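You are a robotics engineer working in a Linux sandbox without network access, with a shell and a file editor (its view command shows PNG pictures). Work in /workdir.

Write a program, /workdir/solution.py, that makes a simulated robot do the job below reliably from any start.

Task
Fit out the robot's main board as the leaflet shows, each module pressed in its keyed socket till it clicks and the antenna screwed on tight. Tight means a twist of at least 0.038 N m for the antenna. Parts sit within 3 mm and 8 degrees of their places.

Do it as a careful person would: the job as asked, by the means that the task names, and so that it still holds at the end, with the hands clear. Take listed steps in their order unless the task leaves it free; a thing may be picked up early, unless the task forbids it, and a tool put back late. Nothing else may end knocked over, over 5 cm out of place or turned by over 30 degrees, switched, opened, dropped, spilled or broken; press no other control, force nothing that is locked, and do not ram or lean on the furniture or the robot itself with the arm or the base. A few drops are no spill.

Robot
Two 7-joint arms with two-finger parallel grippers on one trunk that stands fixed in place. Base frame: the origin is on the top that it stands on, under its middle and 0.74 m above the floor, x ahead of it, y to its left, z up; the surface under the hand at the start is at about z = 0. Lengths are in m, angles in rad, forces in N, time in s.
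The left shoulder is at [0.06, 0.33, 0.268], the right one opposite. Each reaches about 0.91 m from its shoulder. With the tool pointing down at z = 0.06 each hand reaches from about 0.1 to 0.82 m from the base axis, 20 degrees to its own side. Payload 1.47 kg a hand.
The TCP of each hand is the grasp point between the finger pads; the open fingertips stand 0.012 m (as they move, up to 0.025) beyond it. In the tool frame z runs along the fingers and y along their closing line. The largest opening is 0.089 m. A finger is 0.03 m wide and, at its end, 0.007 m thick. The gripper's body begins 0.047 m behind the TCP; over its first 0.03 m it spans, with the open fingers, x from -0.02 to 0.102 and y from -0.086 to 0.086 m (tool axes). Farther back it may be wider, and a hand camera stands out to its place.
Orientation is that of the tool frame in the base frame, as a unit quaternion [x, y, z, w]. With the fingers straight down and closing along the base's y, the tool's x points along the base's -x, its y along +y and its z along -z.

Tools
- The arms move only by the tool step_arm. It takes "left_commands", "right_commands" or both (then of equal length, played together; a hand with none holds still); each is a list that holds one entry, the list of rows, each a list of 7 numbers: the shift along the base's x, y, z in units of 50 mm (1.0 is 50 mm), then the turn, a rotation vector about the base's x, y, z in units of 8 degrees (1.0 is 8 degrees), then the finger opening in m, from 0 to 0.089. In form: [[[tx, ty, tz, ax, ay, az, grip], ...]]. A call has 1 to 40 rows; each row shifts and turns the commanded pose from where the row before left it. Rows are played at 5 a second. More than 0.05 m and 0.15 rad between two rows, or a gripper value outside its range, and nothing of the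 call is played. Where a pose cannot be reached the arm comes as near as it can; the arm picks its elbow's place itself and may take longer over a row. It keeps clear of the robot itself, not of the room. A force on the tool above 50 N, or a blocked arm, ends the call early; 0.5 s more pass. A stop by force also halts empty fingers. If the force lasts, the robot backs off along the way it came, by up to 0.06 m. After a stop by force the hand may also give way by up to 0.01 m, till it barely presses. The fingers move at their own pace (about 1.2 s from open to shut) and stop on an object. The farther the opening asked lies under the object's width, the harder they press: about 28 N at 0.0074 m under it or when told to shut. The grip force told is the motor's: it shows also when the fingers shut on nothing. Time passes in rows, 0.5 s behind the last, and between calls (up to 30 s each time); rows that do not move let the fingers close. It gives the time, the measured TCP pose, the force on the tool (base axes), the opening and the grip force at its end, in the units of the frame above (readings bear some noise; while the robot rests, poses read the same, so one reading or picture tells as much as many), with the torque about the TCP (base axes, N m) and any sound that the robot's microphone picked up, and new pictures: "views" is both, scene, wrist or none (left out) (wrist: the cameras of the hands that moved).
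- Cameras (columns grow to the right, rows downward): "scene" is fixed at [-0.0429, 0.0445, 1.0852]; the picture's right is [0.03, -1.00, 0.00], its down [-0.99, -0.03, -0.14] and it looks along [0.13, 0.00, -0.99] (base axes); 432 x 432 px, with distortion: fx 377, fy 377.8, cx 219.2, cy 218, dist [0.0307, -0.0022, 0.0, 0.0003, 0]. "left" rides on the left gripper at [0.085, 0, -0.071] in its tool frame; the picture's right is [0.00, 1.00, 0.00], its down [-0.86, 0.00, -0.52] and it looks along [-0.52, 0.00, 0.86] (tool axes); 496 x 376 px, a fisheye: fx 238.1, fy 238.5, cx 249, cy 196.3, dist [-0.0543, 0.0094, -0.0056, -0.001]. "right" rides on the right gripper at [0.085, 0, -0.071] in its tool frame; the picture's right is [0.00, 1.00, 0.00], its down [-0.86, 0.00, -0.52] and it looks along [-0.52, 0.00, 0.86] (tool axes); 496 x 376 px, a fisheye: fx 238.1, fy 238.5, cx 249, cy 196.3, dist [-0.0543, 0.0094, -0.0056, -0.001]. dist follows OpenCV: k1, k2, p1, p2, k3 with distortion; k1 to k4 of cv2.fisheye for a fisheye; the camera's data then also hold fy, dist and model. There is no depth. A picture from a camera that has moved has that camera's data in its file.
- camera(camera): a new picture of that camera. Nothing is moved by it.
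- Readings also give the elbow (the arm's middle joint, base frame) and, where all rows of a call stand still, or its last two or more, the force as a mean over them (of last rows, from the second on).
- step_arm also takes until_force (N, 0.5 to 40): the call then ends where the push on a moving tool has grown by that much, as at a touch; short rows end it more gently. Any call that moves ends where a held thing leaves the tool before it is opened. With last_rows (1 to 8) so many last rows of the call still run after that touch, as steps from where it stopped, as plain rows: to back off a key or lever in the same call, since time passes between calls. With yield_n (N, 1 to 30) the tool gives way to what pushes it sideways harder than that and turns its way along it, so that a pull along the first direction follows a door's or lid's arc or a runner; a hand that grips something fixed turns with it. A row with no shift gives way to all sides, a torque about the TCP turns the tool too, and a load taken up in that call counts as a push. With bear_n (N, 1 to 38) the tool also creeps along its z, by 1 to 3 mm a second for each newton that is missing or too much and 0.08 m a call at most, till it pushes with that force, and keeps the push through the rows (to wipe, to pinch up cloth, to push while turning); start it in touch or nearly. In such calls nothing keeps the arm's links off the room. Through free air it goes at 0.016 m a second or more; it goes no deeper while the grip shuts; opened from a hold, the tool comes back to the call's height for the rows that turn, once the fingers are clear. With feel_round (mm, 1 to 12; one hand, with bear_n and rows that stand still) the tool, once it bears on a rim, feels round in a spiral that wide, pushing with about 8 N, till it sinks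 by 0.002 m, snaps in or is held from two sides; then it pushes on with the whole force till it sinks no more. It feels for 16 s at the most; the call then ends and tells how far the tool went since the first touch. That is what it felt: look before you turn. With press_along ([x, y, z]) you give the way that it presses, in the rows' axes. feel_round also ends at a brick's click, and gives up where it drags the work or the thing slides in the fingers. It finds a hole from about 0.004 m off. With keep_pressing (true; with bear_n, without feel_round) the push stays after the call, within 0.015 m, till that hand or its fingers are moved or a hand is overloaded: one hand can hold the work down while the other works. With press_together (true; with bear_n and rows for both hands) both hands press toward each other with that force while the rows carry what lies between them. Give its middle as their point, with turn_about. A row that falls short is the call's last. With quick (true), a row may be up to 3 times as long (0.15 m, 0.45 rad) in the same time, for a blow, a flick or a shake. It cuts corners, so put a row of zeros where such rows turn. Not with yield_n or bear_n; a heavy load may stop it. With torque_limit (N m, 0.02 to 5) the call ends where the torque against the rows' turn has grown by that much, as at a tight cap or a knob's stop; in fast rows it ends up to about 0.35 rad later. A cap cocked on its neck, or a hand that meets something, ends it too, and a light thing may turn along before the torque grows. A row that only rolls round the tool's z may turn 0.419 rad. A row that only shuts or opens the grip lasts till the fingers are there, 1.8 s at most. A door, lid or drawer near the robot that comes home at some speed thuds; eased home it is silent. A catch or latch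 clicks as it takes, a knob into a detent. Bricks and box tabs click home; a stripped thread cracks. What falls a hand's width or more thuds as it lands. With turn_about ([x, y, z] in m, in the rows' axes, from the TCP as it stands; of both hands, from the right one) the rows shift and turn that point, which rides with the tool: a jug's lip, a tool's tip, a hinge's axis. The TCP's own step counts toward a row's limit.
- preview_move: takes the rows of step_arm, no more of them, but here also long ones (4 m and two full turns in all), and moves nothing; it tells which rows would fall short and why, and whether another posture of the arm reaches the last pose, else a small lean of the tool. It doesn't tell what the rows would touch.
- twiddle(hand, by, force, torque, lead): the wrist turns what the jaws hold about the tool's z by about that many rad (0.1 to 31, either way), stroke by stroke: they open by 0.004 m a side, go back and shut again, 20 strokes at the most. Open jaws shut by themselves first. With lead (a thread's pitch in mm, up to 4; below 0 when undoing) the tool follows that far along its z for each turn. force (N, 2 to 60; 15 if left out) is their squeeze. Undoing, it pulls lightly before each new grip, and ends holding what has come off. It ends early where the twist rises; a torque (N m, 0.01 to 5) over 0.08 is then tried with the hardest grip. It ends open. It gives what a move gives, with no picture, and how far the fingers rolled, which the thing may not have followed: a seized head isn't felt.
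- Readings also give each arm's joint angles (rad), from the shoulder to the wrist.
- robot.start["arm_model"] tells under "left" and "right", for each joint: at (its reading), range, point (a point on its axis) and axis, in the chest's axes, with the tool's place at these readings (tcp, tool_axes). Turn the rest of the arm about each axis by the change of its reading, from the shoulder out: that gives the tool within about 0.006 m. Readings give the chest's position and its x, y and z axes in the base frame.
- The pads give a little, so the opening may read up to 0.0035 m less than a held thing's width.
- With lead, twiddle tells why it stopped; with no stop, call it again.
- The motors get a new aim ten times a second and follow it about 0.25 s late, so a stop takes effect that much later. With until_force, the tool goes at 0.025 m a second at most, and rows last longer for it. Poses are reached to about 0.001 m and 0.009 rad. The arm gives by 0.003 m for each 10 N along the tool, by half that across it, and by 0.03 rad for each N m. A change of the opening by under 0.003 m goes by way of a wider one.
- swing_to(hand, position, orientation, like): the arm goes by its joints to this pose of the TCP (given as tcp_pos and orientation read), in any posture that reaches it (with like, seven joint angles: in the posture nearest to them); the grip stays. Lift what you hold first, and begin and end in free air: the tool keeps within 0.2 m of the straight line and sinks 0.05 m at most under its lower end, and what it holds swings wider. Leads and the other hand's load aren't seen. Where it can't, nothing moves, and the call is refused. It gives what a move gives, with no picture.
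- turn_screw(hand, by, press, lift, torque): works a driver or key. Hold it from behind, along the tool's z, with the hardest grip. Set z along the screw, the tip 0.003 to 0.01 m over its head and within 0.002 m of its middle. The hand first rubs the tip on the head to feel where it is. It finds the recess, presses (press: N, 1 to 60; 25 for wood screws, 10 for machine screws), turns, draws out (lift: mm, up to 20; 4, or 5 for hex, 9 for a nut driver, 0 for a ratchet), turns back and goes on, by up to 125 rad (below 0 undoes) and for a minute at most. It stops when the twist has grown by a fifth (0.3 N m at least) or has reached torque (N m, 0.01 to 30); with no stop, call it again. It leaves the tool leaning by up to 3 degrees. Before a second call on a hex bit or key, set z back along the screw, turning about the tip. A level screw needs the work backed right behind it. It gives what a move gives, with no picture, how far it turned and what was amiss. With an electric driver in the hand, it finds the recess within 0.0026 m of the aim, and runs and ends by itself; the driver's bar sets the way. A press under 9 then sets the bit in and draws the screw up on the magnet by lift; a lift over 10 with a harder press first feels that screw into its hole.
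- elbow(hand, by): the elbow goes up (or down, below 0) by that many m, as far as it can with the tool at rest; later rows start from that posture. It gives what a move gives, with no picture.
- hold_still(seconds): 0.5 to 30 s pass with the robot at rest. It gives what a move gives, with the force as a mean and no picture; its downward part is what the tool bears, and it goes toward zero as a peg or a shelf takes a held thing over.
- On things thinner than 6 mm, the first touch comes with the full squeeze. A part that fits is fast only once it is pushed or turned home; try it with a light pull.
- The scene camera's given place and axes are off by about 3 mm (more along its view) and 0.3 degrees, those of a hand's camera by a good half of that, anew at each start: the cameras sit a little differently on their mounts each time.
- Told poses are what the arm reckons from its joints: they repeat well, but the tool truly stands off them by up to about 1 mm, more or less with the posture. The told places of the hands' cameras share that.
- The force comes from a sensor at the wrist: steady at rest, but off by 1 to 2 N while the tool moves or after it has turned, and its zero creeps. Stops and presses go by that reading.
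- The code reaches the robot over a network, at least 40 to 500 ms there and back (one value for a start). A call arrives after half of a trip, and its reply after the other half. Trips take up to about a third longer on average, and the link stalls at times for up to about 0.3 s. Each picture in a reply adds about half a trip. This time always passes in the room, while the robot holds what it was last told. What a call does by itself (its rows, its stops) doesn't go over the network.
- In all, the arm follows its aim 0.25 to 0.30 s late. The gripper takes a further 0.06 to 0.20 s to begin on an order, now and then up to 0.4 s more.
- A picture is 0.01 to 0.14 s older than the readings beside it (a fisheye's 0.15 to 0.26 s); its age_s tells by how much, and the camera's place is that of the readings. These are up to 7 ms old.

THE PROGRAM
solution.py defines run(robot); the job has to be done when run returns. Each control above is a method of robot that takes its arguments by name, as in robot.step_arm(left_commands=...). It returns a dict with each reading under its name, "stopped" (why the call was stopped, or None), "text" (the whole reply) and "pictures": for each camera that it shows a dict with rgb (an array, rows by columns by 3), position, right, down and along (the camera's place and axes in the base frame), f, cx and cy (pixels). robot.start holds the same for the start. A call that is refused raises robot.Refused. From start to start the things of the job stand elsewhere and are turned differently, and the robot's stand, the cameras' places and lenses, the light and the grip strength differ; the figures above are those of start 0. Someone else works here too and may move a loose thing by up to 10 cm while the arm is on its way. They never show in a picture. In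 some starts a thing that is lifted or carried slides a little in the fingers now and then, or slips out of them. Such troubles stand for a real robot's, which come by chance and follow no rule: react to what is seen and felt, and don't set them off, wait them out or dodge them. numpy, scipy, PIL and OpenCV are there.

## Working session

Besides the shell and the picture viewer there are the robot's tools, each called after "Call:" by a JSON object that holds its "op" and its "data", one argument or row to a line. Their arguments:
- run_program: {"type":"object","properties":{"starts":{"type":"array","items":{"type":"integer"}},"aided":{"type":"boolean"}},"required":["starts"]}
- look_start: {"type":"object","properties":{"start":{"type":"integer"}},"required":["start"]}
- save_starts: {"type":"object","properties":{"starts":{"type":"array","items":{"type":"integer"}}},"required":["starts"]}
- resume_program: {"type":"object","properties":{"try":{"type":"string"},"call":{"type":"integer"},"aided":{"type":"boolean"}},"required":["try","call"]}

Start 0 reads:
time_s: 0.0
left_tcp_pos: [0.4189, 0.1959, 0.2515]
left_orientation: [0.0, 1.0, 0.0, 0.0]
left_ft_force: [0.0, 0.0, 0.0]
left_torque: [0.0, 0.0, 0.0]
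left_gripper_width: 0.0888
left_grip_force: 0.0
left_joint angles: [0.661, -0.318, -0.272, 2.283, -0.093, 1.166, -2.705]
left_elbow: [0.0338, 0.3678, 0.5621]
right_tcp_pos: [0.3713, -0.1244, 0.3379]
right_orientation: [-0.001, 1.0, 0.0, 0.0]
right_ft_force: [0.0, 0.0, 0.0]
right_torque: [0.0, 0.0, 0.0]
right_gripper_width: 0.0888
right_grip_force: 0.1
right_joint angles: [1.07, -0.393, -0.393, 2.08, -0.148, 1.428, -2.416]
right_elbow: [0.045, -0.3991, 0.5569]
chest position: [0.0, -0.0001, 0.268]
chest axes: [[1.0, 0.0004, 0.0], [-0.0004, 1.0, 0.0], [0.0, 0.0, 1.0]]
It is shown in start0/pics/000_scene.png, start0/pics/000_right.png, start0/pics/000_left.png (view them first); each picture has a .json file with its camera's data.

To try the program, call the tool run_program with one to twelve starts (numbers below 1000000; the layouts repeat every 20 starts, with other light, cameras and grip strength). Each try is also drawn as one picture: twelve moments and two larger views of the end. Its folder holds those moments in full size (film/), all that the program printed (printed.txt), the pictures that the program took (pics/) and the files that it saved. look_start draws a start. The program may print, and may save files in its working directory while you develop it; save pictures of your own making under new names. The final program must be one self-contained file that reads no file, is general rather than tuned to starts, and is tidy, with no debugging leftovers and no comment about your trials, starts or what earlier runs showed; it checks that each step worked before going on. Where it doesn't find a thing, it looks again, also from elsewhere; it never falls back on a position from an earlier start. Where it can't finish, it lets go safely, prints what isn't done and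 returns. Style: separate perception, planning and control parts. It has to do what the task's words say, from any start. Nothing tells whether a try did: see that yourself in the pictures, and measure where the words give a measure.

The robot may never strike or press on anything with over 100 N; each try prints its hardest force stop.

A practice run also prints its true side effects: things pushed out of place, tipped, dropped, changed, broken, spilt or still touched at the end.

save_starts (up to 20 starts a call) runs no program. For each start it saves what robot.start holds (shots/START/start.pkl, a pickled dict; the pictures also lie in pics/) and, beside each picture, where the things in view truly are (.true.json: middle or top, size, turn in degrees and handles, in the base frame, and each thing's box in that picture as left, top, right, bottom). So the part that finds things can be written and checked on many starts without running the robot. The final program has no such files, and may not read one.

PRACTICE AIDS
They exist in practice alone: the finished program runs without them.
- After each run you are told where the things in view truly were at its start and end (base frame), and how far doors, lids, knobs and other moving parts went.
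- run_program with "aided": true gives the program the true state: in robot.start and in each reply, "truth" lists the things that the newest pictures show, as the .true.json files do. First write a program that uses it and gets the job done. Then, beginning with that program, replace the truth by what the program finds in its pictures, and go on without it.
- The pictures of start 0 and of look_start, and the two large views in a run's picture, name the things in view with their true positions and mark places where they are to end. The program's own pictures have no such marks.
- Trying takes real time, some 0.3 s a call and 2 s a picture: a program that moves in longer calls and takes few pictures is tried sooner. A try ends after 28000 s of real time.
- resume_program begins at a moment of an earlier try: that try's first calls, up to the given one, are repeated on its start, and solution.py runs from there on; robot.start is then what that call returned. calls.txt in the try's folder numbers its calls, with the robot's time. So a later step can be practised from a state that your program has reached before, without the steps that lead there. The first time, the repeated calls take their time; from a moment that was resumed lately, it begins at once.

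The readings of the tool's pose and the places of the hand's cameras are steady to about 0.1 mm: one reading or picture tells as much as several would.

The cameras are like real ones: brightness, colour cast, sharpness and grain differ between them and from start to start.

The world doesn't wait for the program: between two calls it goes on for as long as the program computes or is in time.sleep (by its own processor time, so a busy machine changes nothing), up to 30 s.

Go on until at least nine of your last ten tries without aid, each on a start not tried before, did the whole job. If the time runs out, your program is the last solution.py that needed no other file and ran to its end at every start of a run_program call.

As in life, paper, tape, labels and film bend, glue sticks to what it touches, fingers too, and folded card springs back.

```bash
cd /workdir && ls -laR . | head -50 && for f in start0/pics/*.json; do echo $f; cat $f; echo; done; nproc; free -g; python3 -c "import cv2, numpy, scipy; print(cv2.__version__, numpy.__version__, scipy.__version__)"; python3 --version
```

```text
.:
total 16
drwxr-xr-x  4 agent agent 4096 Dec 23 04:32 .
drwxr-xr-x 22 root  root  4096 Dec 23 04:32 ..
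drwxr-xr-x  2 agent agent 4096 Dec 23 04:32 pics
drwxr-xr-x  3 agent agent 4096 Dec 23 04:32 start0

./pics:
total 8
drwxr-xr-x 2 agent agent 4096 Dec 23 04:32 .
drwxr-xr-x 4 agent agent 4096 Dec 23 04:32 ..

./start0:
total 12
drwxr-xr-x 3 agent agent 4096 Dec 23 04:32 .
drwxr-xr-x 4 agent agent 4096 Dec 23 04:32 ..
drwxr-xr-x 2 agent agent 4096 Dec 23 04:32 pics

./start0/pics:
total 812
drwxr-xr-x 2 agent agent   4096 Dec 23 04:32 .
drwxr-xr-x 3 agent agent   4096 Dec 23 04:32 ..
-rw-r--r-- 1 agent agent    274 Jan  1  1970 000_left.json
-rw-r--r-- 1 agent agent 251863 Jan  1  1970 000_left.png
-rw-r--r-- 1 agent agent    271 Jan  1  1970 000_right.json
-rw-r--r-- 1 agent agent 260349 Jan  1  1970 000_right.png
-rw-r--r-- 1 agent agent    273 Jan  1  1970 000_scene.json
-rw-r--r-- 1 agent agent 291148 Jan  1  1970 000_scene.png
start0/pics/000_left.json
{"position": [0.3348, 0.1958, 0.3232], "right": [-0.0001, 1.0, -0.0011], "down": [0.8559, 0.0006, 0.5172], "along": [0.5172, -0.0009, -0.8559], "f": 238.1, "cx": 249.0, "cy": 196.3, "fy": 238.5, "dist": [-0.0543, 0.0094, -0.0056, -0.001], "model": "fisheye", "age_s": 0.184}
start0/pics/000_right.json
{"position": [0.2855, -0.1241, 0.4088], "right": [-0.0015, 1.0, -0.0008], "down": [0.8559, 0.0017, 0.5171], "along": [0.5171, 0.0, -0.8559], "f": 238.1, "cx": 249.0, "cy": 196.3, "fy": 238.5, "dist": [-0.0543, 0.0094, -0.0056, -0.001], "model": "fisheye", "age_s": 0.196}
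start0/pics/000_scene.json
{"position": [-0.0429, 0.0445, 1.0852], "right": [0.0285, -0.9996, 0.0], "down": [-0.9904, -0.0283, -0.135], "along": [0.1349, 0.0039, -0.9908], "f": 377.0, "cx": 219.2, "cy": 218.0, "fy": 377.8, "dist": [0.0307, -0.0022, 0.0, 0.0003, 0], "model": "radial", "age_s": 0.053}
2
               total        used        free      shared  buff/cache   available
Mem:               3           0           3           0           0           3
Swap:              0           0           0
4.12.0 2.3.5 1.16.1
Python 3.13.15
```

View /workdir/start0/pics/000_scene.png

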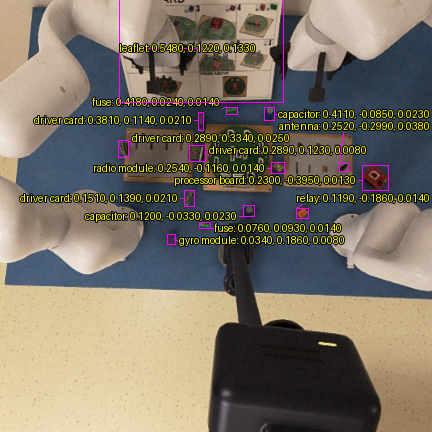

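View /workdir/start0/pics/000_right.png

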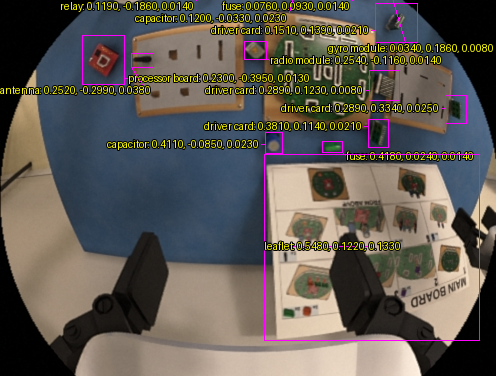

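View /workdir/start0/pics/000_left.png

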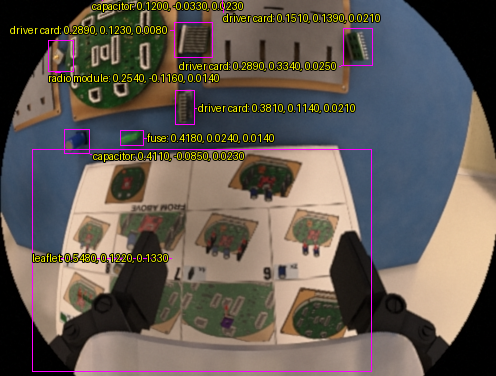

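Call:
{"op": "save_starts", "data": {
  "starts": [0,1,2,3,4,5,6,7,8,9,10,11,12,13,14,15,16,17,18,19]
}}

```text
shots/0: start.pkl, pics/000_scene.true.json, pics/000_right.true.json, pics/000_left.true.json
shots/1: start.pkl, pics/000_scene.true.json, pics/000_right.true.json, pics/000_left.true.json
shots/2: start.pkl, pics/000_scene.true.json, pics/000_right.true.json, pics/000_left.true.json
shots/3: start.pkl, pics/000_scene.true.json, pics/000_right.true.json, pics/000_left.true.json
shots/4: start.pkl, pics/000_scene.true.json, pics/000_right.true.json, pics/000_left.true.json
shots/5: start.pkl, pics/000_scene.true.json, pics/000_right.true.json, pics/000_left.true.json
shots/6: start.pkl, pics/000_scene.true.json, pics/000_right.true.json, pics/000_left.true.json
shots/7: start.pkl, pics/000_scene.true.json, pics/000_right.true.json, pics/000_left.true.json
shots/8: start.pkl, pics/000_scene.true.json, pics/000_right.true.json, pics/000_left.true.json
shots/9: start.pkl, pics/000_scene.true.json, pics/000_right.true.json, pics/000_left.true.json
shots/10: start.pkl, pics/000_scene.true.json, pics/000_right.true.json, pics/000_left.true.json
shots/11: start.pkl, pics/000_scene.true.json, pics/000_right.true.json, pics/000_left.true.json
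shots/12: start.pkl, pics/000_scene.true.json, pics/000_right.true.json, pics/000_left.true.json
shots/13: start.pkl, pics/000_scene.true.json, pics/000_right.true.json, pics/000_left.true.json
shots/14: start.pkl, pics/000_scene.true.json, pics/000_right.true.json, pics/000_left.true.json
shots/15: start.pkl, pics/000_scene.true.json, pics/000_right.true.json, pics/000_left.true.json
shots/16: start.pkl, pics/000_scene.true.json, pics/000_right.true.json, pics/000_left.true.json
shots/17: start.pkl, pics/000_scene.true.json, pics/000_right.true.json, pics/000_left.true.json
shots/18: start.pkl, pics/000_scene.true.json, pics/000_right.true.json, pics/000_left.true.json
shots/19: start.pkl, pics/000_scene.true.json, pics/000_right.true.json, pics/000_left.true.json
```

Call:
{"op": "look_start", "data": {
  "start": 1
}}

```text
time_s: 0.0
left_tcp_pos: [0.3802, 0.0934, 0.2991]
left_orientation: [0.0, 1.0, 0.0, 0.0]
left_ft_force: [0.0, 0.0, 0.0]
left_torque: [0.0, 0.0, 0.0]
left_gripper_width: 0.0888
left_grip_force: 0.1
left_joint angles: [0.85, -0.278, -0.187, 2.119, -0.054, 1.299, -2.457]
left_elbow: [0.047, 0.3599, 0.564]
right_tcp_pos: [0.3796, -0.2653, 0.3201]
right_orientation: [0.0, 1.0, 0.0, 0.001]
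right_ft_force: [0.0, 0.0, 0.0]
right_torque: [0.0, 0.0, 0.0]
right_gripper_width: 0.0888
right_grip_force: 0.0
right_joint angles: [1.262, -0.789, -0.721, 2.231, -0.489, 1.559, -2.428]
right_elbow: [0.0379, -0.5121, 0.503]
chest position: [-0.0001, -0.0, 0.2681]
chest axes: [[1.0, 0.0004, 0.0], [-0.0004, 1.0, 0.0], [0.0, 0.0, 1.0]]
pictures: runs/002_start1/pics/000_scene.png, runs/002_start1/pics/000_right.png, runs/002_start1/pics/000_left.png
```

```bash
cd /workdir && ls -R shots/0 runs | head -40; cat shots/0/pics/000_scene.true.json; echo; python3 -c "
import pickle
d=pickle.load(open('shots/0/start.pkl','rb'))
for k,v in d.items():
    if k=='pictures':
        for c,p in v.items():
            print(c,{kk:(vv.shape if hasattr(vv,'shape') else vv) for kk,vv in p.items()})
    else: print(k,repr(v)[:3000])
"
```

```text
runs:
002_start1

runs/002_start1:
pics

runs/002_start1/pics:
000_left.json
000_left.png
000_right.json
000_right.png
000_scene.json
000_scene.png

shots/0:
pics
start.pkl

shots/0/pics:
000_left.json
000_left.png
000_left.true.json
000_right.json
000_right.png
000_right.true.json
000_scene.json
000_scene.png
000_scene.true.json
{"time_s": 0.0, "things": [{"name": "gyro module", "centre": [0.034, 0.186, 0.008], "size": [0.016, 0.022, 0.016], "yaw": -126.0, "tilt": 0, "foot_top_z": [0.0, 0.016], "box": [167, 234, 175, 244]}, {"name": "processor board", "centre": [0.23, -0.395, 0.013], "size": [0.046, 0.06, 0.026], "yaw": -40.0, "tilt": 0, "foot_top_z": [0.0, 0.026], "box": [362, 165, 388, 190]}, {"name": "fuse", "centre": [0.076, 0.093, 0.014], "size": [0.029, 0.008, 0.028], "yaw": 81.0, "tilt": 0, "foot_top_z": [0.0, 0.028], "box": [199, 222, 210, 228]}, {"name": "fuse", "centre": [0.418, 0.024, 0.014], "size": [0.029, 0.008, 0.028], "yaw": -80.0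, "tilt": 0, "foot_top_z": [0.0, 0.028], "box": [226, 107, 237, 114]}, {"name": "relay", "centre": [0.119, -0.186, 0.014], "size": [0.022, 0.018, 0.028], "yaw": -47.0, "tilt": 0, "foot_top_z": [0.0, 0.028], "box": [296, 208, 308, 218]}, {"name": "capacitor", "centre": [0.411, -0.085, 0.023], "size": [0.024, 0.024, 0.046], "yaw": -95.0, "tilt": 0, "foot_top_z": [0.0, 0.046], "box": [264, 107, 274, 120]}, {"name": "capacitor", "centre": [0.12, -0.033, 0.023], "size": [0.024, 0.024, 0.046], "yaw": -165.0, "tilt": 0, "foot_top_z": [0.0, 0.046], "box": [243, 205, 254, 216]}, {"name": "driver card", "centre": [0.151, 0.139, 0.021], "size": [0.011, 0.04, 0.041], "yaw": -119.0, "tilt": 0, "foot_top_z": [0.0, 0.042], "box": [184, 190, 194, 206]}, {"name": "driver card", "centre": [0.289, 0.334, 0.025], "size": [0.011, 0.04, 0.041], "yaw": 107.0, "tilt": 0, "foot_top_z": [0.004, 0.046], "box": [118, 140, 128, 157]}, {"name": "driver card", "centre": [0.289, 0.123, 0.008], "size": [0.011, 0.04, 0.041], "yaw": -90.0, "tilt": 82, "foot_top_z": [-0.001, 0.017], "box": [189, 145, 205, 161]}, {"name": "driver card", "centre": [0.381, 0.114, 0.021], "size": [0.011, 0.04, 0.041], "yaw": 87.0, "tilt": 0, "foot_top_z": [0.0, 0.042], "box": [198, 112, 203, 130]}, {"name": "radio module", "centre": [0.254, -0.116, 0.014], "size": [0.022, 0.028, 0.026], "yaw": -44.0, "tilt": 4, "foot_top_z": [-0.001, 0.028], "box": [271, 162, 284, 173]}, {"name": "antenna", "centre": [0.252, -0.299, 0.038], "size": [0.013, 0.013, 0.055], "yaw": -90.0, "tilt": 0, "foot_top_z": [0.011, 0.066], "box": [339, 163, 348, 171]}, {"name": "leaflet", "centre": [0.548, 0.122, 0.133], "size": [0.42, 0.193, 0.265], "yaw": -87.0, "tilt": 0, "foot_top_z": [0.0, 0.265], "box": [119, -4, 283, 102]}]}
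stopped None
text 'time_s: 0.0\nleft_tcp_pos: [0.4189, 0.1959, 0.2515]\nleft_orientation: [0.0, 1.0, 0.0, 0.0]\nleft_ft_force: [0.0, 0.0, 0.0]\nleft_torque: [0.0, 0.0, 0.0]\nleft_gripper_width: 0.0888\nleft_grip_force: 0.0\nleft_joint angles: [0.661, -0.318, -0.272, 2.283, -0.093, 1.166, -2.705]\nleft_elbow: [0.0338, 0.3678, 0.5621]\nright_tcp_pos: [0.3713, -0.1244, 0.3379]\nright_orientation: [-0.001, 1.0, 0.0, 0.0]\nright_ft_force: [0.0, 0.0, 0.0]\nright_torque: [0.0, 0.0, 0.0]\nright_gripper_width: 0.0888\nright_grip_force: 0.1\nright_joint angles: [1.07, -0.393, -0.393, 2.08, -0.148, 1.428, -2.416]\nright_elbow: [0.045, -0.3991, 0.5569]\nchest position: [0.0, -0.0001, 0.268]\nchest axes: [[1.0, 0.0004, 0.0], [-0.0004, 1.0, 0.0], [0.0, 0.0, 1.0]]'
time_s 0.0
left_tcp_pos [0.4189, 0.1959, 0.2515]
left_orientation [0.0, 1.0, 0.0, 0.0]
left_ft_force [0.0, 0.0, 0.0]
left_torque [0.0, 0.0, 0.0]
left_gripper_width 0.0888
left_grip_force 0.0
left_joint angles [0.661, -0.318, -0.272, 2.283, -0.093, 1.166, -2.705]
left_elbow [0.0338, 0.3678, 0.5621]
right_tcp_pos [0.3713, -0.1244, 0.3379]
right_orientation [-0.001, 1.0, 0.0, 0.0]
right_ft_force [0.0, 0.0, 0.0]
right_torque [0.0, 0.0, 0.0]
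right_gripper_width 0.0888
right_grip_force 0.1
right_joint angles [1.07, -0.393, -0.393, 2.08, -0.148, 1.428, -2.416]
right_elbow [0.045, -0.3991, 0.5569]
chest position [0.0, -0.0001, 0.268]
chest axes [[1.0, 0.0004, 0.0], [-0.0004, 1.0, 0.0], [0.0, 0.0, 1.0]]
scene {'position': (3,), 'right': (3,), 'down': (3,), 'along': (3,), 'f': 377.0, 'cx': 219.2, 'cy': 218.0, 'fy': 377.8, 'dist': (5,), 'model': 'radial', 'age_s': 0.053, 'rgb': (432, 432, 3)}
right {'position': (3,), 'right': (3,), 'down': (3,), 'along': (3,), 'f': 238.1, 'cx': 249.0, 'cy': 196.3, 'fy': 238.5, 'dist': (4,), 'model': 'fisheye', 'age_s': 0.196, 'rgb': (376, 496, 3)}
left {'position': (3,), 'right': (3,), 'down': (3,), 'along': (3,), 'f': 238.1, 'cx': 249.0, 'cy': 196.3, 'fy': 238.5, 'dist': (4,), 'model': 'fisheye', 'age_s': 0.184, 'rgb': (376, 496, 3)}
arm_model {'left': {'at': [0.66061, -0.31748, -0.27279, 2.28289, -0.0918, 1.16623, -2.70474], 'range': [[-3.05433, 3.05433], [-2.02458, 2.05949], [-3.05433, 3.05433], [-0.05236, 3.15905], [-3.05433, 3.05433], [-1.65806, 3.10669], [-3.05433, 3.05433]], 'point': [[0.06, 0.33, 0.0], [0.06, 0.33, 0.0], [-0.0122, 0.3861, 0.2784], [0.0344, 0.3678, 0.2942], [0.3502, 0.2281, 0.2305], [0.3502, 0.2281, 0.2305], [0.4191, 0.1959, 0.1335]], 'axis': [[0.0, 0.0, -1.0], [0.6137, 0.7896, 0.0], [0.2465, -0.1915, -0.95], [0.3889, 0.9174, -0.0841], [-0.833, 0.3892, 0.3932], [0.4234, 0.9059, 0.0003], [-0.0005, -0.0001, 1.0]], 'slides': [False, False, False, False, False, False, False], 'tcp': [0.4192, 0.1959, -0.0163], 'tool_axes': [[-1.0, 0.0003, -0.0005], [0.0003, 1.0, 0.0001], [0.0005, 0.0001, -1.0]]}, 'right': {'at': [1.07058, -0.3934, -0.39252, 2.08078, -0.1487, 1.4282, -2.41588], 'range': [[-3.05433, 3.05433], [-2.02458, 2.05949], [-3.05433, 3.05433], [-0.05236, 3.15905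], [-3.05433, 3.05433], [-1.65806, 3.10669], [-3.05433, 3.05433]], 'point': [[0.06, -0.33, 0.0], [0.06, -0.33, 0.0], [0.0061, -0.4286, 0.2706], [0.0452, -0.3989, 0.2892], [0.3144, -0.1751, 0.3166], [0.3144, -0.1751, 0.3166], [0.3713, -0.1246, 0.2196]], 'axis': [[0.0, 0.0, 1.0], [-0.8775, 0.4797, 0.0], [-0.1839, -0.3364, 0.9236], [-0.6412, 0.7532, 0.1467], [0.74, 0.6575, -0.1417], [-0.6643, 0.7475, 0.0], [0.0003, 0.0002, -1.0]], 'slides': [False, False, False, False, False, False, False], 'tcp': [0.3713, -0.1245, 0.0698], 'tool_axes': [[-1.0, -0.0008, -0.0003], [-0.0008, 1.0, 0.0002], [0.0003, 0.0002, -1.0]]}}
```

```bash
cd /workdir && mkdir -p v && python3 -c "
import cv2, numpy as np
for n in ['scene','left','right']:
    im=cv2.imread(f'shots/0/pics/000_{n}.png')
    if n=='scene': im=im[0:260,90:410]; s=4
    else: s=3
    cv2.imwrite(f'v/{n}.png',cv2.resize(im,None,fx=s,fy=s,interpolation=cv2.INTER_CUBIC))
"
```

```text
(no output)
```

View /workdir/v/scene.png

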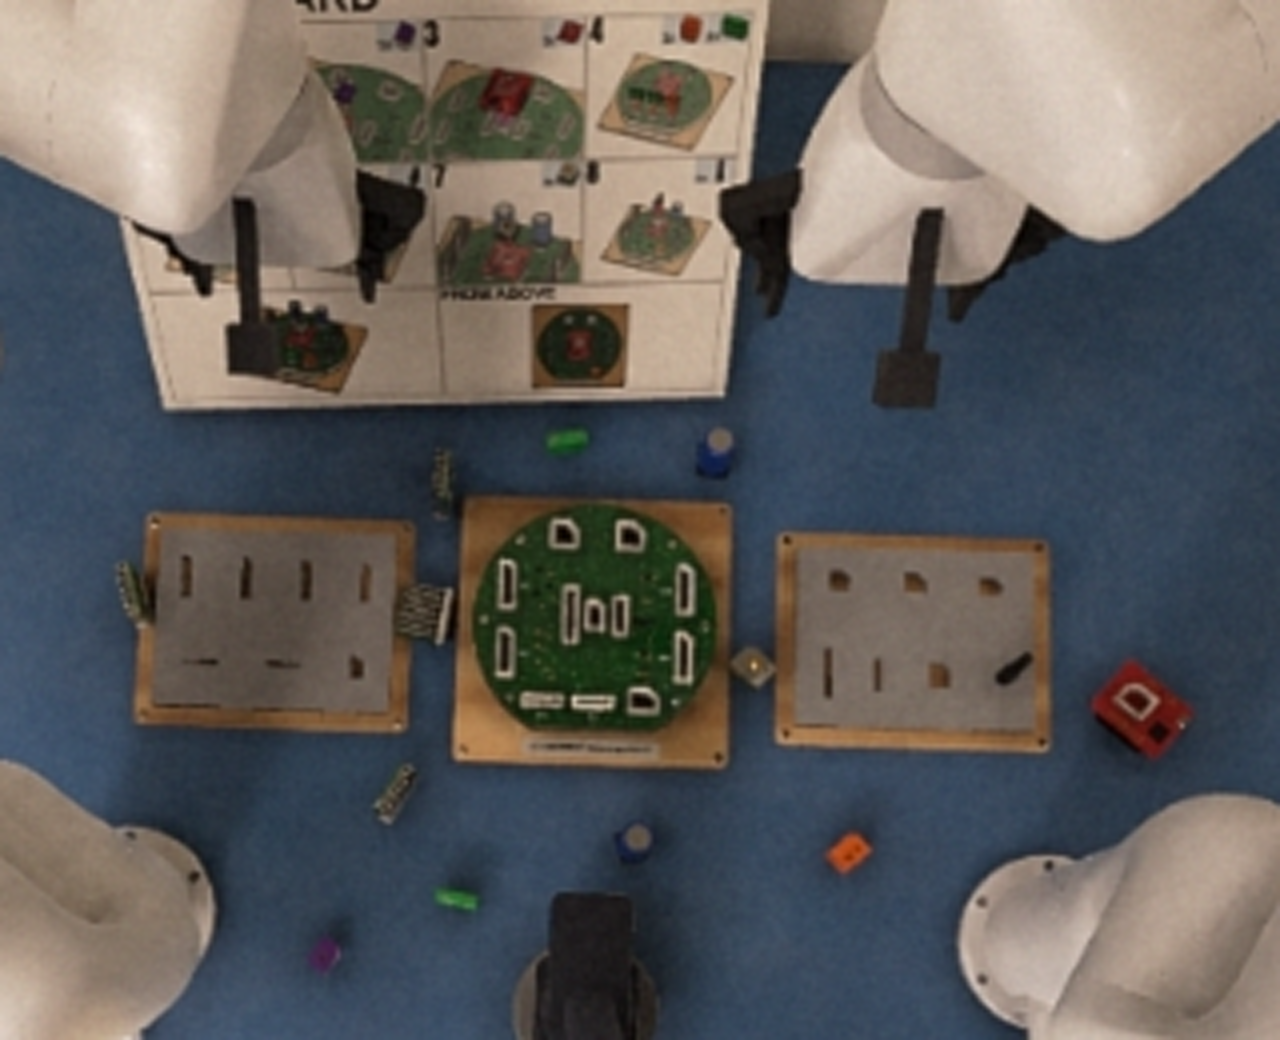

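View /workdir/v/right.png

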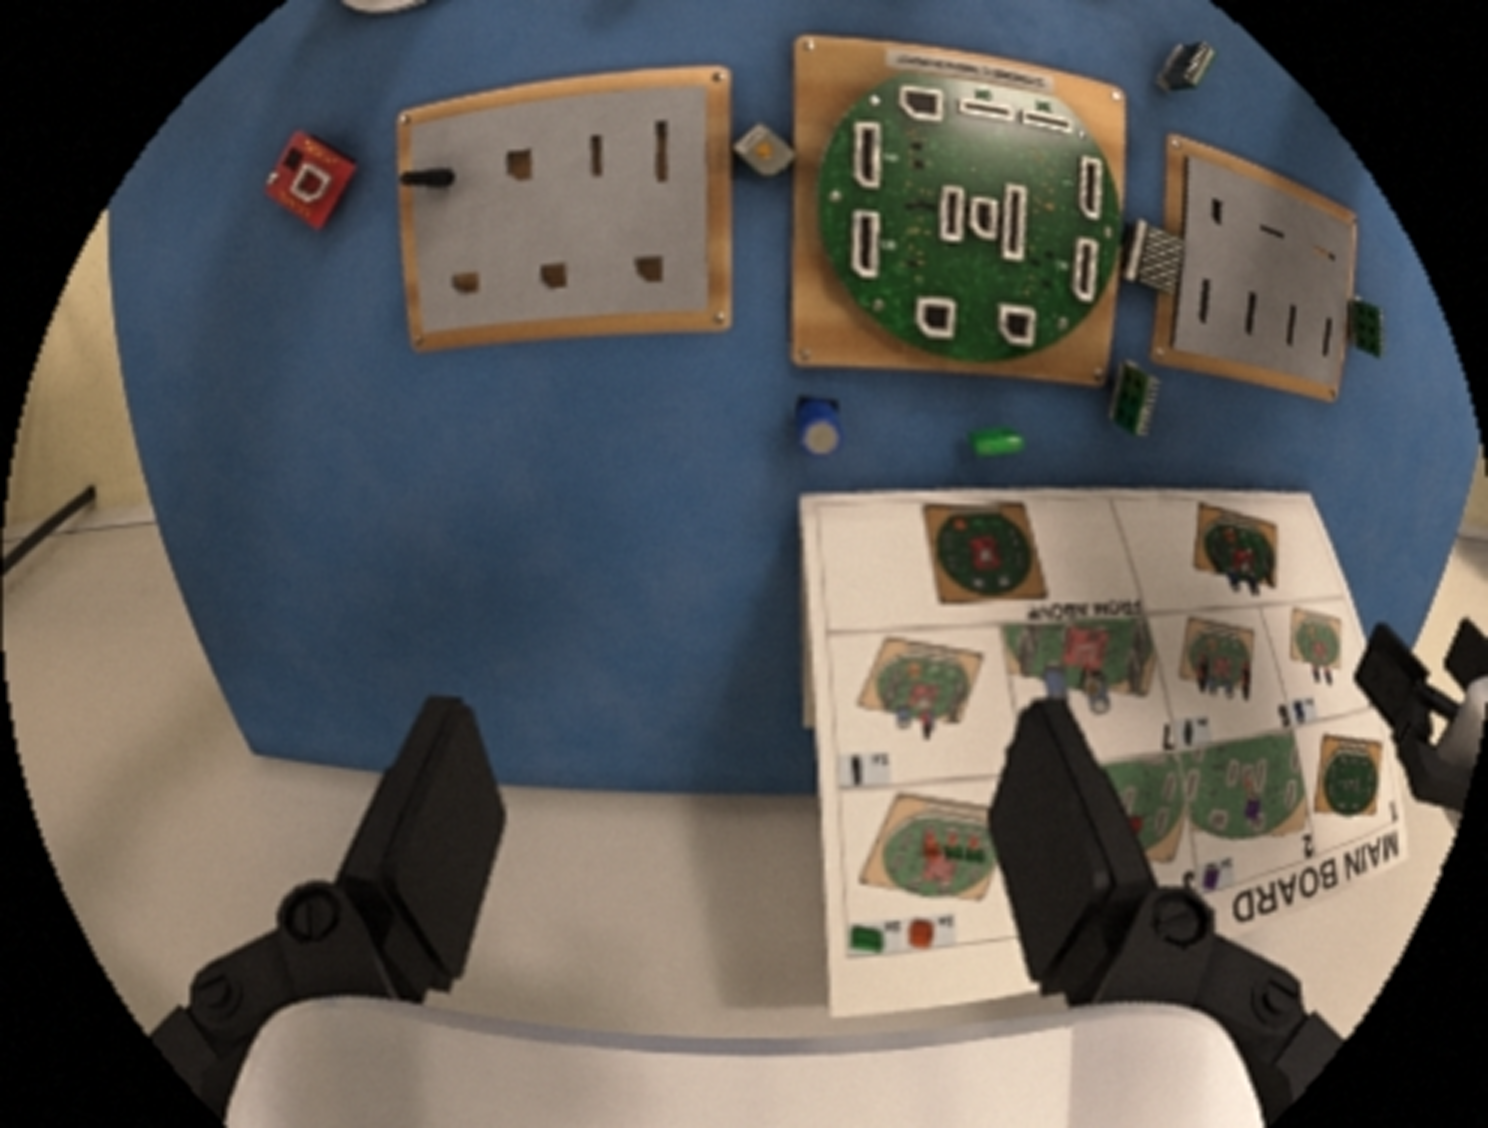

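```bash
cd /workdir && python3 -c "
import json
for s in range(20):
    seen={}
    for c in ['scene','left','right']:
        for t in json.load(open(f'shots/{s}/pics/000_{c}.true.json'))['things']:
            seen[(t['name'],tuple(t['centre']))]=t
    print('START',s,len(seen))
    for k,t in sorted(seen.items()):
        print('   %-16s'%t['name'],t['centre'],t['yaw'],'tilt',t['tilt'] if t['tilt'] else '', t['foot_top_z'] if t['tilt'] or t['foot_top_z'][0]>0.001 else '', {kk:v for kk,v in t.items() if kk not in ('name','centre','yaw','tilt','foot_top_z','box','size')} or '')
" | head -330
```

```text
START 0 14
   antenna          [0.252, -0.299, 0.038] -90.0 tilt  [0.011, 0.066] 
   capacitor        [0.12, -0.033, 0.023] -165.0 tilt   
   capacitor        [0.411, -0.085, 0.023] -95.0 tilt   
   driver card      [0.151, 0.139, 0.021] -119.0 tilt   
   driver card      [0.289, 0.123, 0.008] -90.0 tilt 82 [-0.001, 0.017] 
   driver card      [0.289, 0.334, 0.025] 107.0 tilt  [0.004, 0.046] 
   driver card      [0.381, 0.114, 0.021] 87.0 tilt   
   fuse             [0.076, 0.093, 0.014] 81.0 tilt   
   fuse             [0.418, 0.024, 0.014] -80.0 tilt   
   gyro module      [0.034, 0.186, 0.008] -126.0 tilt   
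   leaflet          [0.548, 0.122, 0.133] -87.0 tilt   
   processor board  [0.23, -0.395, 0.013] -40.0 tilt   
   radio module     [0.254, -0.116, 0.014] -44.0 tilt 4 [-0.001, 0.028] 
   relay            [0.119, -0.186, 0.014] -47.0 tilt   
START 1 14
   antenna          [0.302, -0.349, 0.038] -90.0 tilt  [0.011, 0.066] 
   capacitor        [0.134, -0.166, 0.023] -178.0 tilt   
   capacitor        [0.557, -0.229, 0.023] 63.0 tilt   
   driver card      [0.228, 0.252, 0.006] -26.0 tilt 92 [0.0, 0.013] 
   driver card      [0.251, 0.176, 0.025] -13.0 tilt  [0.004, 0.046] 
   driver card      [0.314, 0.07, 0.023] 17.0 tilt 8 [-0.001, 0.046] 
   driver card      [0.359, 0.065, 0.021] -117.0 tilt   
   fuse             [0.428, 0.112, 0.004] 29.0 tilt 90 [0.0, 0.008] 
   fuse             [0.468, 0.285, 0.014] -42.0 tilt   
   gyro module      [0.291, -0.188, 0.012] -61.0 tilt 2 [0.004, 0.02] 
   leaflet          [0.617, 0.039, 0.133] -85.0 tilt   
   processor board  [0.446, -0.181, 0.013] -140.0 tilt   
   radio module     [0.202, -0.237, 0.011] -99.0 tilt 137 [-0.006, 0.028] 
   relay            [0.278, -0.436, 0.014] -101.0 tilt   
START 2 14
   antenna          [0.202, -0.299, 0.038] -90.0 tilt  [0.011, 0.066] 
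   capacitor        [0.026, -0.248, 0.023] -25.0 tilt   
   capacitor        [0.354, -0.128, 0.023] -73.0 tilt   
   driver card      [0.081, 0.166, 0.021] -136.0 tilt   
   driver card      [0.084, 0.005, 0.021] 37.0 tilt   
   driver card      [0.228, 0.12, 0.011] 84.0 tilt 83 [0.003, 0.019] 
   driver card      [0.352, 0.355, 0.021] 170.0 tilt   
   fuse             [0.109, 0.19, 0.004] -97.0 tilt 90 [0.0, 0.008] 
   fuse             [0.168, 0.112, 0.014] 154.0 tilt 180 [0.0, 0.028] 
   gyro module      [0.016, 0.108, 0.008] 66.0 tilt   
   leaflet          [0.495, 0.014, 0.133] -91.0 tilt   
   processor board  [0.324, -0.277, 0.015] 178.0 tilt 6 [0.0, 0.031] 
   radio module     [0.218, -0.413, 0.013] -167.0 tilt   
   relay            [0.173, -0.406, 0.014] -113.0 tilt   
START 3 14
   antenna          [0.302, -0.349, 0.038] -90.0 tilt  [0.011, 0.066] 
   capacitor        [0.319, 0.069, 0.023] 135.0 tilt   
   capacitor        [0.476, -0.245, 0.023] 142.0 tilt   
   driver card      [0.079, 0.149, 0.021] -86.0 tilt   
   driver card      [0.161, 0.042, 0.021] -147.0 tilt   
   driver card      [0.441, 0.301, 0.021] 111.0 tilt   
   driver card      [0.45, 0.237, 0.021] 146.0 tilt   
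   fuse             [0.366, 0.06, 0.007] 179.0 tilt 103 [0.0, 0.014] 
   fuse             [0.47, 0.118, 0.014] 94.0 tilt   
   gyro module      [0.209, -0.117, 0.008] 124.0 tilt   
   leaflet          [0.627, 0.016, 0.133] -86.0 tilt   
   processor board  [0.214, -0.438, 0.013] 106.0 tilt   
   radio module     [0.161, -0.037, 0.013] -175.0 tilt   
   relay            [0.21, -0.248, 0.014] 33.0 tilt   
START 4 13
   antenna          [0.302, -0.549, 0.038] -90.0 tilt  [0.011, 0.066] 
   capacitor        [0.125, -0.584, 0.023] -85.0 tilt   
   capacitor        [0.37, -0.369, 0.023] 52.0 tilt   
   driver card      [0.142, -0.182, 0.021] -150.0 tilt   
   driver card      [0.226, -0.04, 0.021] 81.0 tilt   
   driver card      [0.477, -0.068, 0.021] 44.0 tilt   
   driver card      [0.541, 0.013, 0.021] 12.0 tilt   
   fuse             [0.384, -0.132, 0.004] 9.0 tilt 90 [0.0, 0.008] 
   gyro module      [0.22, 0.033, 0.008] 40.0 tilt   
   leaflet          [0.628, -0.266, 0.133] -85.0 tilt   
   processor board  [0.312, -0.673, 0.013] 126.0 tilt   
   radio module     [0.187, -0.358, 0.013] -94.0 tilt   
   relay            [0.162, -0.239, 0.014] 78.0 tilt   
START 5 14
   antenna          [0.252, -0.349, 0.038] -90.0 tilt  [0.011, 0.066] 
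   capacitor        [0.238, -0.489, 0.023] -70.0 tilt   
   capacitor        [0.299, -0.449, 0.023] 101.0 tilt   
   driver card      [0.091, -0.003, 0.021] 45.0 tilt   
   driver card      [0.275, 0.077, 0.021] 94.0 tilt   
   driver card      [0.324, 0.331, 0.021] -58.0 tilt   
   driver card      [0.411, 0.282, 0.021] -97.0 tilt   
   fuse             [0.124, 0.196, 0.014] -70.0 tilt   
   fuse             [0.408, 0.182, 0.014] -12.0 tilt   
   gyro module      [0.227, -0.169, 0.008] -62.0 tilt 90 [0.0, 0.016] 
   leaflet          [0.569, 0.016, 0.133] -85.0 tilt   
   processor board  [0.17, -0.36, 0.013] 67.0 tilt   
   radio module     [0.36, -0.467, 0.013] 94.0 tilt   
   relay            [0.425, -0.243, 0.014] 64.0 tilt   
START 6 14
   antenna          [0.302, -0.349, 0.038] -90.0 tilt  [0.011, 0.066] 
   capacitor        [0.195, -0.003, 0.012] 56.0 tilt 91 [0.0, 0.024] 
   capacitor        [0.283, -0.435, 0.023] 94.0 tilt   
   driver card      [0.144, 0.203, 0.021] 137.0 tilt   
   driver card      [0.163, 0.294, 0.021] -87.0 tilt   
   driver card      [0.205, 0.245, 0.021] 20.0 tilt   
   driver card      [0.218, 0.102, 0.021] 157.0 tilt   
   fuse             [0.43, 0.214, 0.004] 92.0 tilt 90 [0.0, 0.008] 
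   fuse             [0.481, 0.302, 0.014] -21.0 tilt   
   gyro module      [0.5, 0.219, 0.008] 159.0 tilt   
   leaflet          [0.634, -0.051, 0.133] -95.0 tilt   
   processor board  [0.164, -0.257, 0.013] -126.0 tilt   
   radio module     [0.462, -0.096, 0.013] 115.0 tilt   
   relay            [0.479, -0.184, 0.014] -171.0 tilt   
START 7 14
   antenna          [0.302, -0.349, 0.038] -90.0 tilt  [0.011, 0.066] 
   capacitor        [0.179, -0.126, 0.023] 56.0 tilt   
   capacitor        [0.464, -0.103, 0.023] 165.0 tilt   
   driver card      [0.089, 0.132, 0.021] 49.0 tilt   
   driver card      [0.434, 0.217, 0.006] -177.0 tilt 90 [0.0, 0.011] 
   driver card      [0.457, 0.327, 0.021] -113.0 tilt   
   driver card      [0.462, 0.193, 0.021] 122.0 tilt   
   fuse             [0.23, 0.32, 0.014] -12.0 tilt   
   fuse             [0.311, 0.058, 0.014] -171.0 tilt   
   gyro module      [0.186, 0.08, 0.008] -141.0 tilt   
   leaflet          [0.61, 0.019, 0.133] -90.0 tilt   
   processor board  [0.342, -0.474, 0.013] -76.0 tilt   
   radio module     [0.336, -0.163, 0.011] 73.0 tilt 137 [-0.006, 0.028] 
   relay            [0.431, -0.265, 0.011] -92.0 tilt 90 [-0.003, 0.025] 
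START 8 14
   antenna          [0.302, -0.249, 0.038] -90.0 tilt  [0.011, 0.066] 
   capacitor        [0.17, -0.051, 0.023] -65.0 tilt   
   capacitor        [0.576, -0.203, 0.023] -65.0 tilt   
   driver card      [0.241, 0.313, 0.023] -98.0 tilt 12 [-0.001, 0.048] 
   driver card      [0.427, 0.19, 0.021] 178.0 tilt   
   driver card      [0.427, 0.367, 0.008] 0.0 tilt 90 [0.0, 0.015] 
   driver card      [0.435, 0.317, 0.006] 46.0 tilt 90 [0.0, 0.011] 
   fuse             [0.182, 0.062, 0.014] -166.0 tilt   
   fuse             [0.308, 0.381, 0.018] 4.0 tilt  [0.004, 0.032] 
   gyro module      [0.175, 0.147, 0.008] 36.0 tilt   
   leaflet          [0.6, 0.114, 0.133] -79.0 tilt   
   processor board  [0.447, -0.2, 0.013] 92.0 tilt   
   radio module     [0.106, -0.158, 0.013] 77.0 tilt   
   relay            [0.156, -0.245, 0.014] 30.0 tilt   
START 9 14
   antenna          [0.302, -0.249, 0.038] -90.0 tilt  [0.011, 0.066] 
   capacitor        [0.164, -0.107, 0.023] -83.0 tilt   
   capacitor        [0.183, 0.034, 0.023] -39.0 tilt   
   driver card      [0.129, 0.139, 0.021] 35.0 tilt   
   driver card      [0.195, 0.126, 0.021] 102.0 tilt   
   driver card      [0.467, 0.098, 0.021] -172.0 tilt   
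   driver card      [0.523, 0.341, 0.021] 15.0 tilt   
   fuse             [0.091, 0.189, 0.014] -119.0 tilt   
   fuse             [0.461, 0.206, 0.014] -135.0 tilt   
   gyro module      [0.393, -0.079, 0.008] 95.0 tilt   
   leaflet          [0.636, 0.063, 0.133] -98.0 tilt   
   processor board  [0.504, -0.228, 0.013] 95.0 tilt   
   radio module     [0.479, -0.026, 0.013] -85.0 tilt   
   relay            [0.253, -0.098, 0.018] -95.0 tilt  [0.004, 0.032] 
START 10 14
   antenna          [0.252, -0.349, 0.038] -90.0 tilt  [0.011, 0.066] 
   capacitor        [0.397, -0.284, 0.023] 176.0 tilt   
   capacitor        [0.438, -0.381, 0.023] 25.0 tilt   
   driver card      [0.084, -0.027, 0.021] 157.0 tilt   
   driver card      [0.099, 0.074, 0.021] 46.0 tilt   
   driver card      [0.186, 0.173, 0.023] -68.0 tilt 9 [-0.001, 0.046] 
   driver card      [0.195, 0.084, 0.021] -172.0 tilt   
   fuse             [0.253, 0.339, 0.004] 16.0 tilt 90 [0.0, 0.008] 
   fuse             [0.401, 0.229, 0.004] -100.0 tilt 90 [0.0, 0.008] 
   gyro module      [0.359, -0.192, 0.012] 150.0 tilt  [0.004, 0.02] 
   leaflet          [0.574, -0.085, 0.133] -97.0 tilt   
   processor board  [0.206, -0.171, 0.014] -1.0 tilt 3 [-0.001, 0.029] 
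   radio module     [0.234, -0.397, 0.013] -150.0 tilt   
   relay            [0.287, -0.166, 0.014] 134.0 tilt   
START 11 14
   antenna          [0.302, -0.349, 0.038] -90.0 tilt  [0.011, 0.066] 
   capacitor        [0.132, -0.216, 0.023] 94.0 tilt   
   capacitor        [0.316, -0.166, 0.016] 0.0 tilt 79 [-0.004, 0.037] 
   driver card      [0.093, 0.219, 0.021] -125.0 tilt   
   driver card      [0.142, 0.208, 0.021] 169.0 tilt   
   driver card      [0.438, 0.314, 0.021] -81.0 tilt   
   driver card      [0.46, 0.158, 0.021] 154.0 tilt   
   fuse             [0.476, 0.104, 0.014] 179.0 tilt   
   fuse             [0.485, -0.075, 0.014] 85.0 tilt   
   gyro module      [0.359, 0.066, 0.008] -54.0 tilt 66 [-0.002, 0.019] 
   leaflet          [0.628, -0.038, 0.133] -97.0 tilt   
   processor board  [0.422, -0.263, 0.015] -90.0 tilt 8 [-0.002, 0.033] 
   radio module     [0.479, -0.347, 0.013] -64.0 tilt   
   relay            [0.268, -0.465, 0.014] -129.0 tilt   
START 12 14
   antenna          [0.302, -0.349, 0.038] -90.0 tilt  [0.011, 0.066] 
   capacitor        [0.2, -0.254, 0.023] -102.0 tilt   
   capacitor        [0.539, -0.373, 0.023] -116.0 tilt   
   driver card      [0.154, 0.147, 0.021] -119.0 tilt   
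   driver card      [0.291, 0.072, 0.021] -115.0 tilt   
   driver card      [0.352, 0.327, 0.021] 50.0 tilt   
   driver card      [0.448, 0.067, 0.021] 29.0 tilt   
   fuse             [0.192, 0.075, 0.014] 5.0 tilt   
   fuse             [0.2, 0.013, 0.014] -161.0 tilt   
   gyro module      [0.379, -0.189, 0.012] -52.0 tilt 3 [0.004, 0.02] 
   leaflet          [0.599, 0.056, 0.133] -86.0 tilt   
   processor board  [0.159, -0.429, 0.013] -68.0 tilt   
   radio module     [0.152, -0.089, 0.013] 100.0 tilt   
   relay            [0.499, -0.188, 0.014] -4.0 tilt   
START 13 14
   antenna          [0.252, -0.399, 0.038] -90.0 tilt  [0.011, 0.066] 
   capacitor        [0.153, -0.361, 0.012] 81.0 tilt 92 [-0.005, 0.03] 
   capacitor        [0.28, -0.459, 0.023] -31.0 tilt   
   driver card      [0.148, 0.136, 0.021] -43.0 tilt   
   driver card      [0.313, 0.025, 0.008] 90.0 tilt 90 [0.0, 0.016] 
   driver card      [0.403, -0.076, 0.021] 44.0 tilt   
   driver card      [0.42, 0.001, 0.021] 3.0 tilt   
   fuse             [0.074, 0.11, 0.014] -1.0 tilt   
   fuse             [0.408, 0.221, 0.014] 26.0 tilt   
   gyro module      [0.404, 0.054, 0.008] -106.0 tilt   
   leaflet          [0.574, -0.069, 0.133] -100.0 tilt   
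   processor board  [0.476, -0.358, 0.013] 2.0 tilt   
   radio module     [0.408, -0.305, 0.013] 163.0 tilt   
   relay            [0.097, -0.422, 0.014] 65.0 tilt   
START 14 14
   antenna          [0.302, -0.149, 0.038] -90.0 tilt  [0.011, 0.066] 
   capacitor        [0.211, -0.154, 0.012] 83.0 tilt 92 [-0.005, 0.03] 
   capacitor        [0.217, -0.005, 0.012] 76.0 tilt 92 [-0.005, 0.03] 
   driver card      [0.195, 0.496, 0.021] -39.0 tilt   
   driver card      [0.267, 0.268, 0.021] 105.0 tilt   
   driver card      [0.437, 0.43, 0.006] 128.0 tilt 90 [0.0, 0.011] 
   driver card      [0.462, 0.274, 0.021] 175.0 tilt   
   fuse             [0.205, 0.255, 0.014] 3.0 tilt   
   fuse             [0.234, 0.477, 0.005] 51.0 tilt 93 [0.0, 0.01] 
   gyro module      [0.195, 0.366, 0.008] -176.0 tilt   
   leaflet          [0.628, 0.099, 0.133] -104.0 tilt   
   processor board  [0.132, -0.223, 0.013] -95.0 tilt   
   radio module     [0.452, 0.054, 0.013] 113.0 tilt   
   relay            [0.314, 0.022, 0.013] -172.0 tilt 70 [-0.005, 0.032] 
START 15 14
   antenna          [0.252, -0.399, 0.038] -90.0 tilt  [0.011, 0.066] 
   capacitor        [0.381, 0.037, 0.023] -134.0 tilt   
   capacitor        [0.442, -0.281, 0.023] 120.0 tilt   
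   driver card      [0.12, -0.106, 0.021] -82.0 tilt   
   driver card      [0.192, 0.039, 0.023] -90.0 tilt 13 [-0.001, 0.048] 
   driver card      [0.261, 0.038, 0.025] 103.0 tilt  [0.004, 0.046] 
   driver card      [0.347, 0.25, 0.023] -16.0 tilt 9 [-0.001, 0.046] 
   fuse             [0.278, 0.284, 0.014] 81.0 tilt   
   fuse             [0.337, 0.296, 0.014] -19.0 tilt   
   gyro module      [0.381, 0.17, 0.008] 35.0 tilt   
   leaflet          [0.537, -0.017, 0.133] -93.0 tilt   
   processor board  [0.38, -0.489, 0.013] -84.0 tilt   
   radio module     [0.187, -0.416, 0.013] -75.0 tilt   
   relay            [0.376, -0.221, 0.014] 57.0 tilt   
START 16 14
   antenna          [0.202, -0.549, 0.038] -90.0 tilt  [0.011, 0.066] 
   capacitor        [0.138, -0.392, 0.014] 58.0 tilt 83 [-0.001, 0.028] 
   capacitor        [0.34, -0.628, 0.023] -164.0 tilt   
   driver card      [0.154, -0.124, 0.008] 90.0 tilt 90 [0.0, 0.017] 
   driver card      [0.21, -0.372, 0.008] 90.0 tilt 82 [-0.001, 0.016] 
   driver card      [0.357, -0.08, 0.021] 134.0 tilt   
   driver card      [0.456, -0.036, 0.021] -109.0 tilt   
   fuse             [-0.04, -0.124, 0.014] -30.0 tilt   
   fuse             [0.326, -0.137, 0.014] -11.0 tilt   
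   gyro module      [0.324, 0.164, 0.008] 120.0 tilt   
   leaflet          [0.505, -0.296, 0.133] -92.0 tilt   
   processor board  [0.043, -0.583, 0.013] -39.0 tilt   
   radio module     [0.311, -0.63, 0.011] 0.0 tilt 137 [-0.006, 0.028] 
   relay            [0.127, -0.49, 0.011] -31.0 tilt 90 [0.0, 0.022] 
START 17 14
   antenna          [0.302, -0.149, 0.038] -90.0 tilt  [0.011, 0.066] 
   capacitor        [0.44, 0.005, 0.023] 9.0 tilt   
   capacitor        [0.455, 0.053, 0.023] -114.0 tilt   
   driver card      [0.179, 0.217, 0.021] 133.0 tilt   
   driver card      [0.287, 0.514, 0.006] -129.0 tilt 90 [0.0, 0.011] 
   driver card      [0.466, 0.54, 0.021] 26.0 tilt   
   driver card      [0.521, 0.383, 0.021] 24.0 tilt   
   fuse             [0.197, 0.386, 0.014] -4.0 tilt   
   fuse             [0.457, 0.293, 0.014] -19.0 tilt   
   gyro module      [0.446, 0.187, 0.008] -127.0 tilt 90 [0.0, 0.016] 
   leaflet          [0.609, 0.092, 0.133] -92.0 tilt   
   processor board  [0.088, -0.144, 0.013] -95.0 tilt   
   radio module     [0.219, 0.012, 0.013] 48.0 tilt   
   relay            [0.463, -0.19, 0.014] -54.0 tilt   
START 18 14
   antenna          [0.302, -0.349, 0.038] -90.0 tilt  [0.011, 0.066] 
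   capacitor        [0.455, -0.305, 0.012] 3.0 tilt 91 [0.0, 0.024] 
   capacitor        [0.459, -0.22, 0.023] 60.0 tilt   
   driver card      [0.112, 0.207, 0.021] 4.0 tilt   
   driver card      [0.213, 0.325, 0.021] 130.0 tilt   
   driver card      [0.468, 0.337, 0.021] -16.0 tilt   
   driver card      [0.472, -0.067, 0.021] -3.0 tilt   
   fuse             [0.188, 0.047, 0.014] 160.0 tilt   
   fuse             [0.452, 0.169, 0.014] 144.0 tilt   
   gyro module      [0.342, -0.188, 0.012] 83.0 tilt  [0.004, 0.02] 
   leaflet          [0.612, -0.019, 0.133] -93.0 tilt   
   processor board  [0.23, -0.239, 0.015] -32.0 tilt 6 [0.0, 0.031] 
   radio module     [0.158, -0.077, 0.013] -65.0 tilt   
   relay            [0.329, -0.429, 0.014] 30.0 tilt   
START 19 14
   antenna          [0.252, -0.299, 0.038] -90.0 tilt  [0.011, 0.066] 
   capacitor        [0.202, -0.392, 0.012] 100.0 tilt 91 [0.0, 0.024] 
   capacitor        [0.423, -0.289, 0.023] 52.0 tilt   
   driver card      [0.085, 0.078, 0.021] 43.0 tilt   
   driver card      [0.37, 0.248, 0.023] 92.0 tilt 11 [-0.001, 0.048] 
   driver card      [0.419, -0.062, 0.021] -175.0 tilt   
   driver card      [0.428, 0.317, 0.021] 89.0 tilt   
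   fuse             [0.397, 0.094, 0.014] -50.0 tilt   
   fuse             [0.413, 0.173, 0.014] 27.0 tilt   
   gyro module      [0.281, 0.384, 0.008] -96.0 tilt   
   leaflet          [0.577, 0.061, 0.133] -79.0 tilt   
   processor board  [0.144, -0.124, 0.013] 156.0 tilt   
   radio module     [0.402, -0.196, 0.013] -9.0 tilt   
   relay            [0.455, -0.344, 0.014] -19.0 tilt   
```

```bash
cd /workdir && python3 -c "
import cv2, numpy as np
for g in range(4):
    ims=[]
    for s in range(g*6,min(20,g*6+6)):
        im=cv2.imread(f'shots/{s}/pics/000_scene.png')[0:300,40:420]
        im=cv2.resize(im,None,fx=1.7,fy=1.7,interpolation=cv2.INTER_CUBIC)
        cv2.putText(im,str(s),(5,25),0,0.9,(0,0,255),2)
        ims.append(im)
    while len(ims)<6: ims.append(np.zeros_like(ims[0]))
    cv2.imwrite(f'v/sc{g}.png',np.vstack([np.hstack(ims[:3]),np.hstack(ims[3:])]))
"
```

```text
(no output)
```

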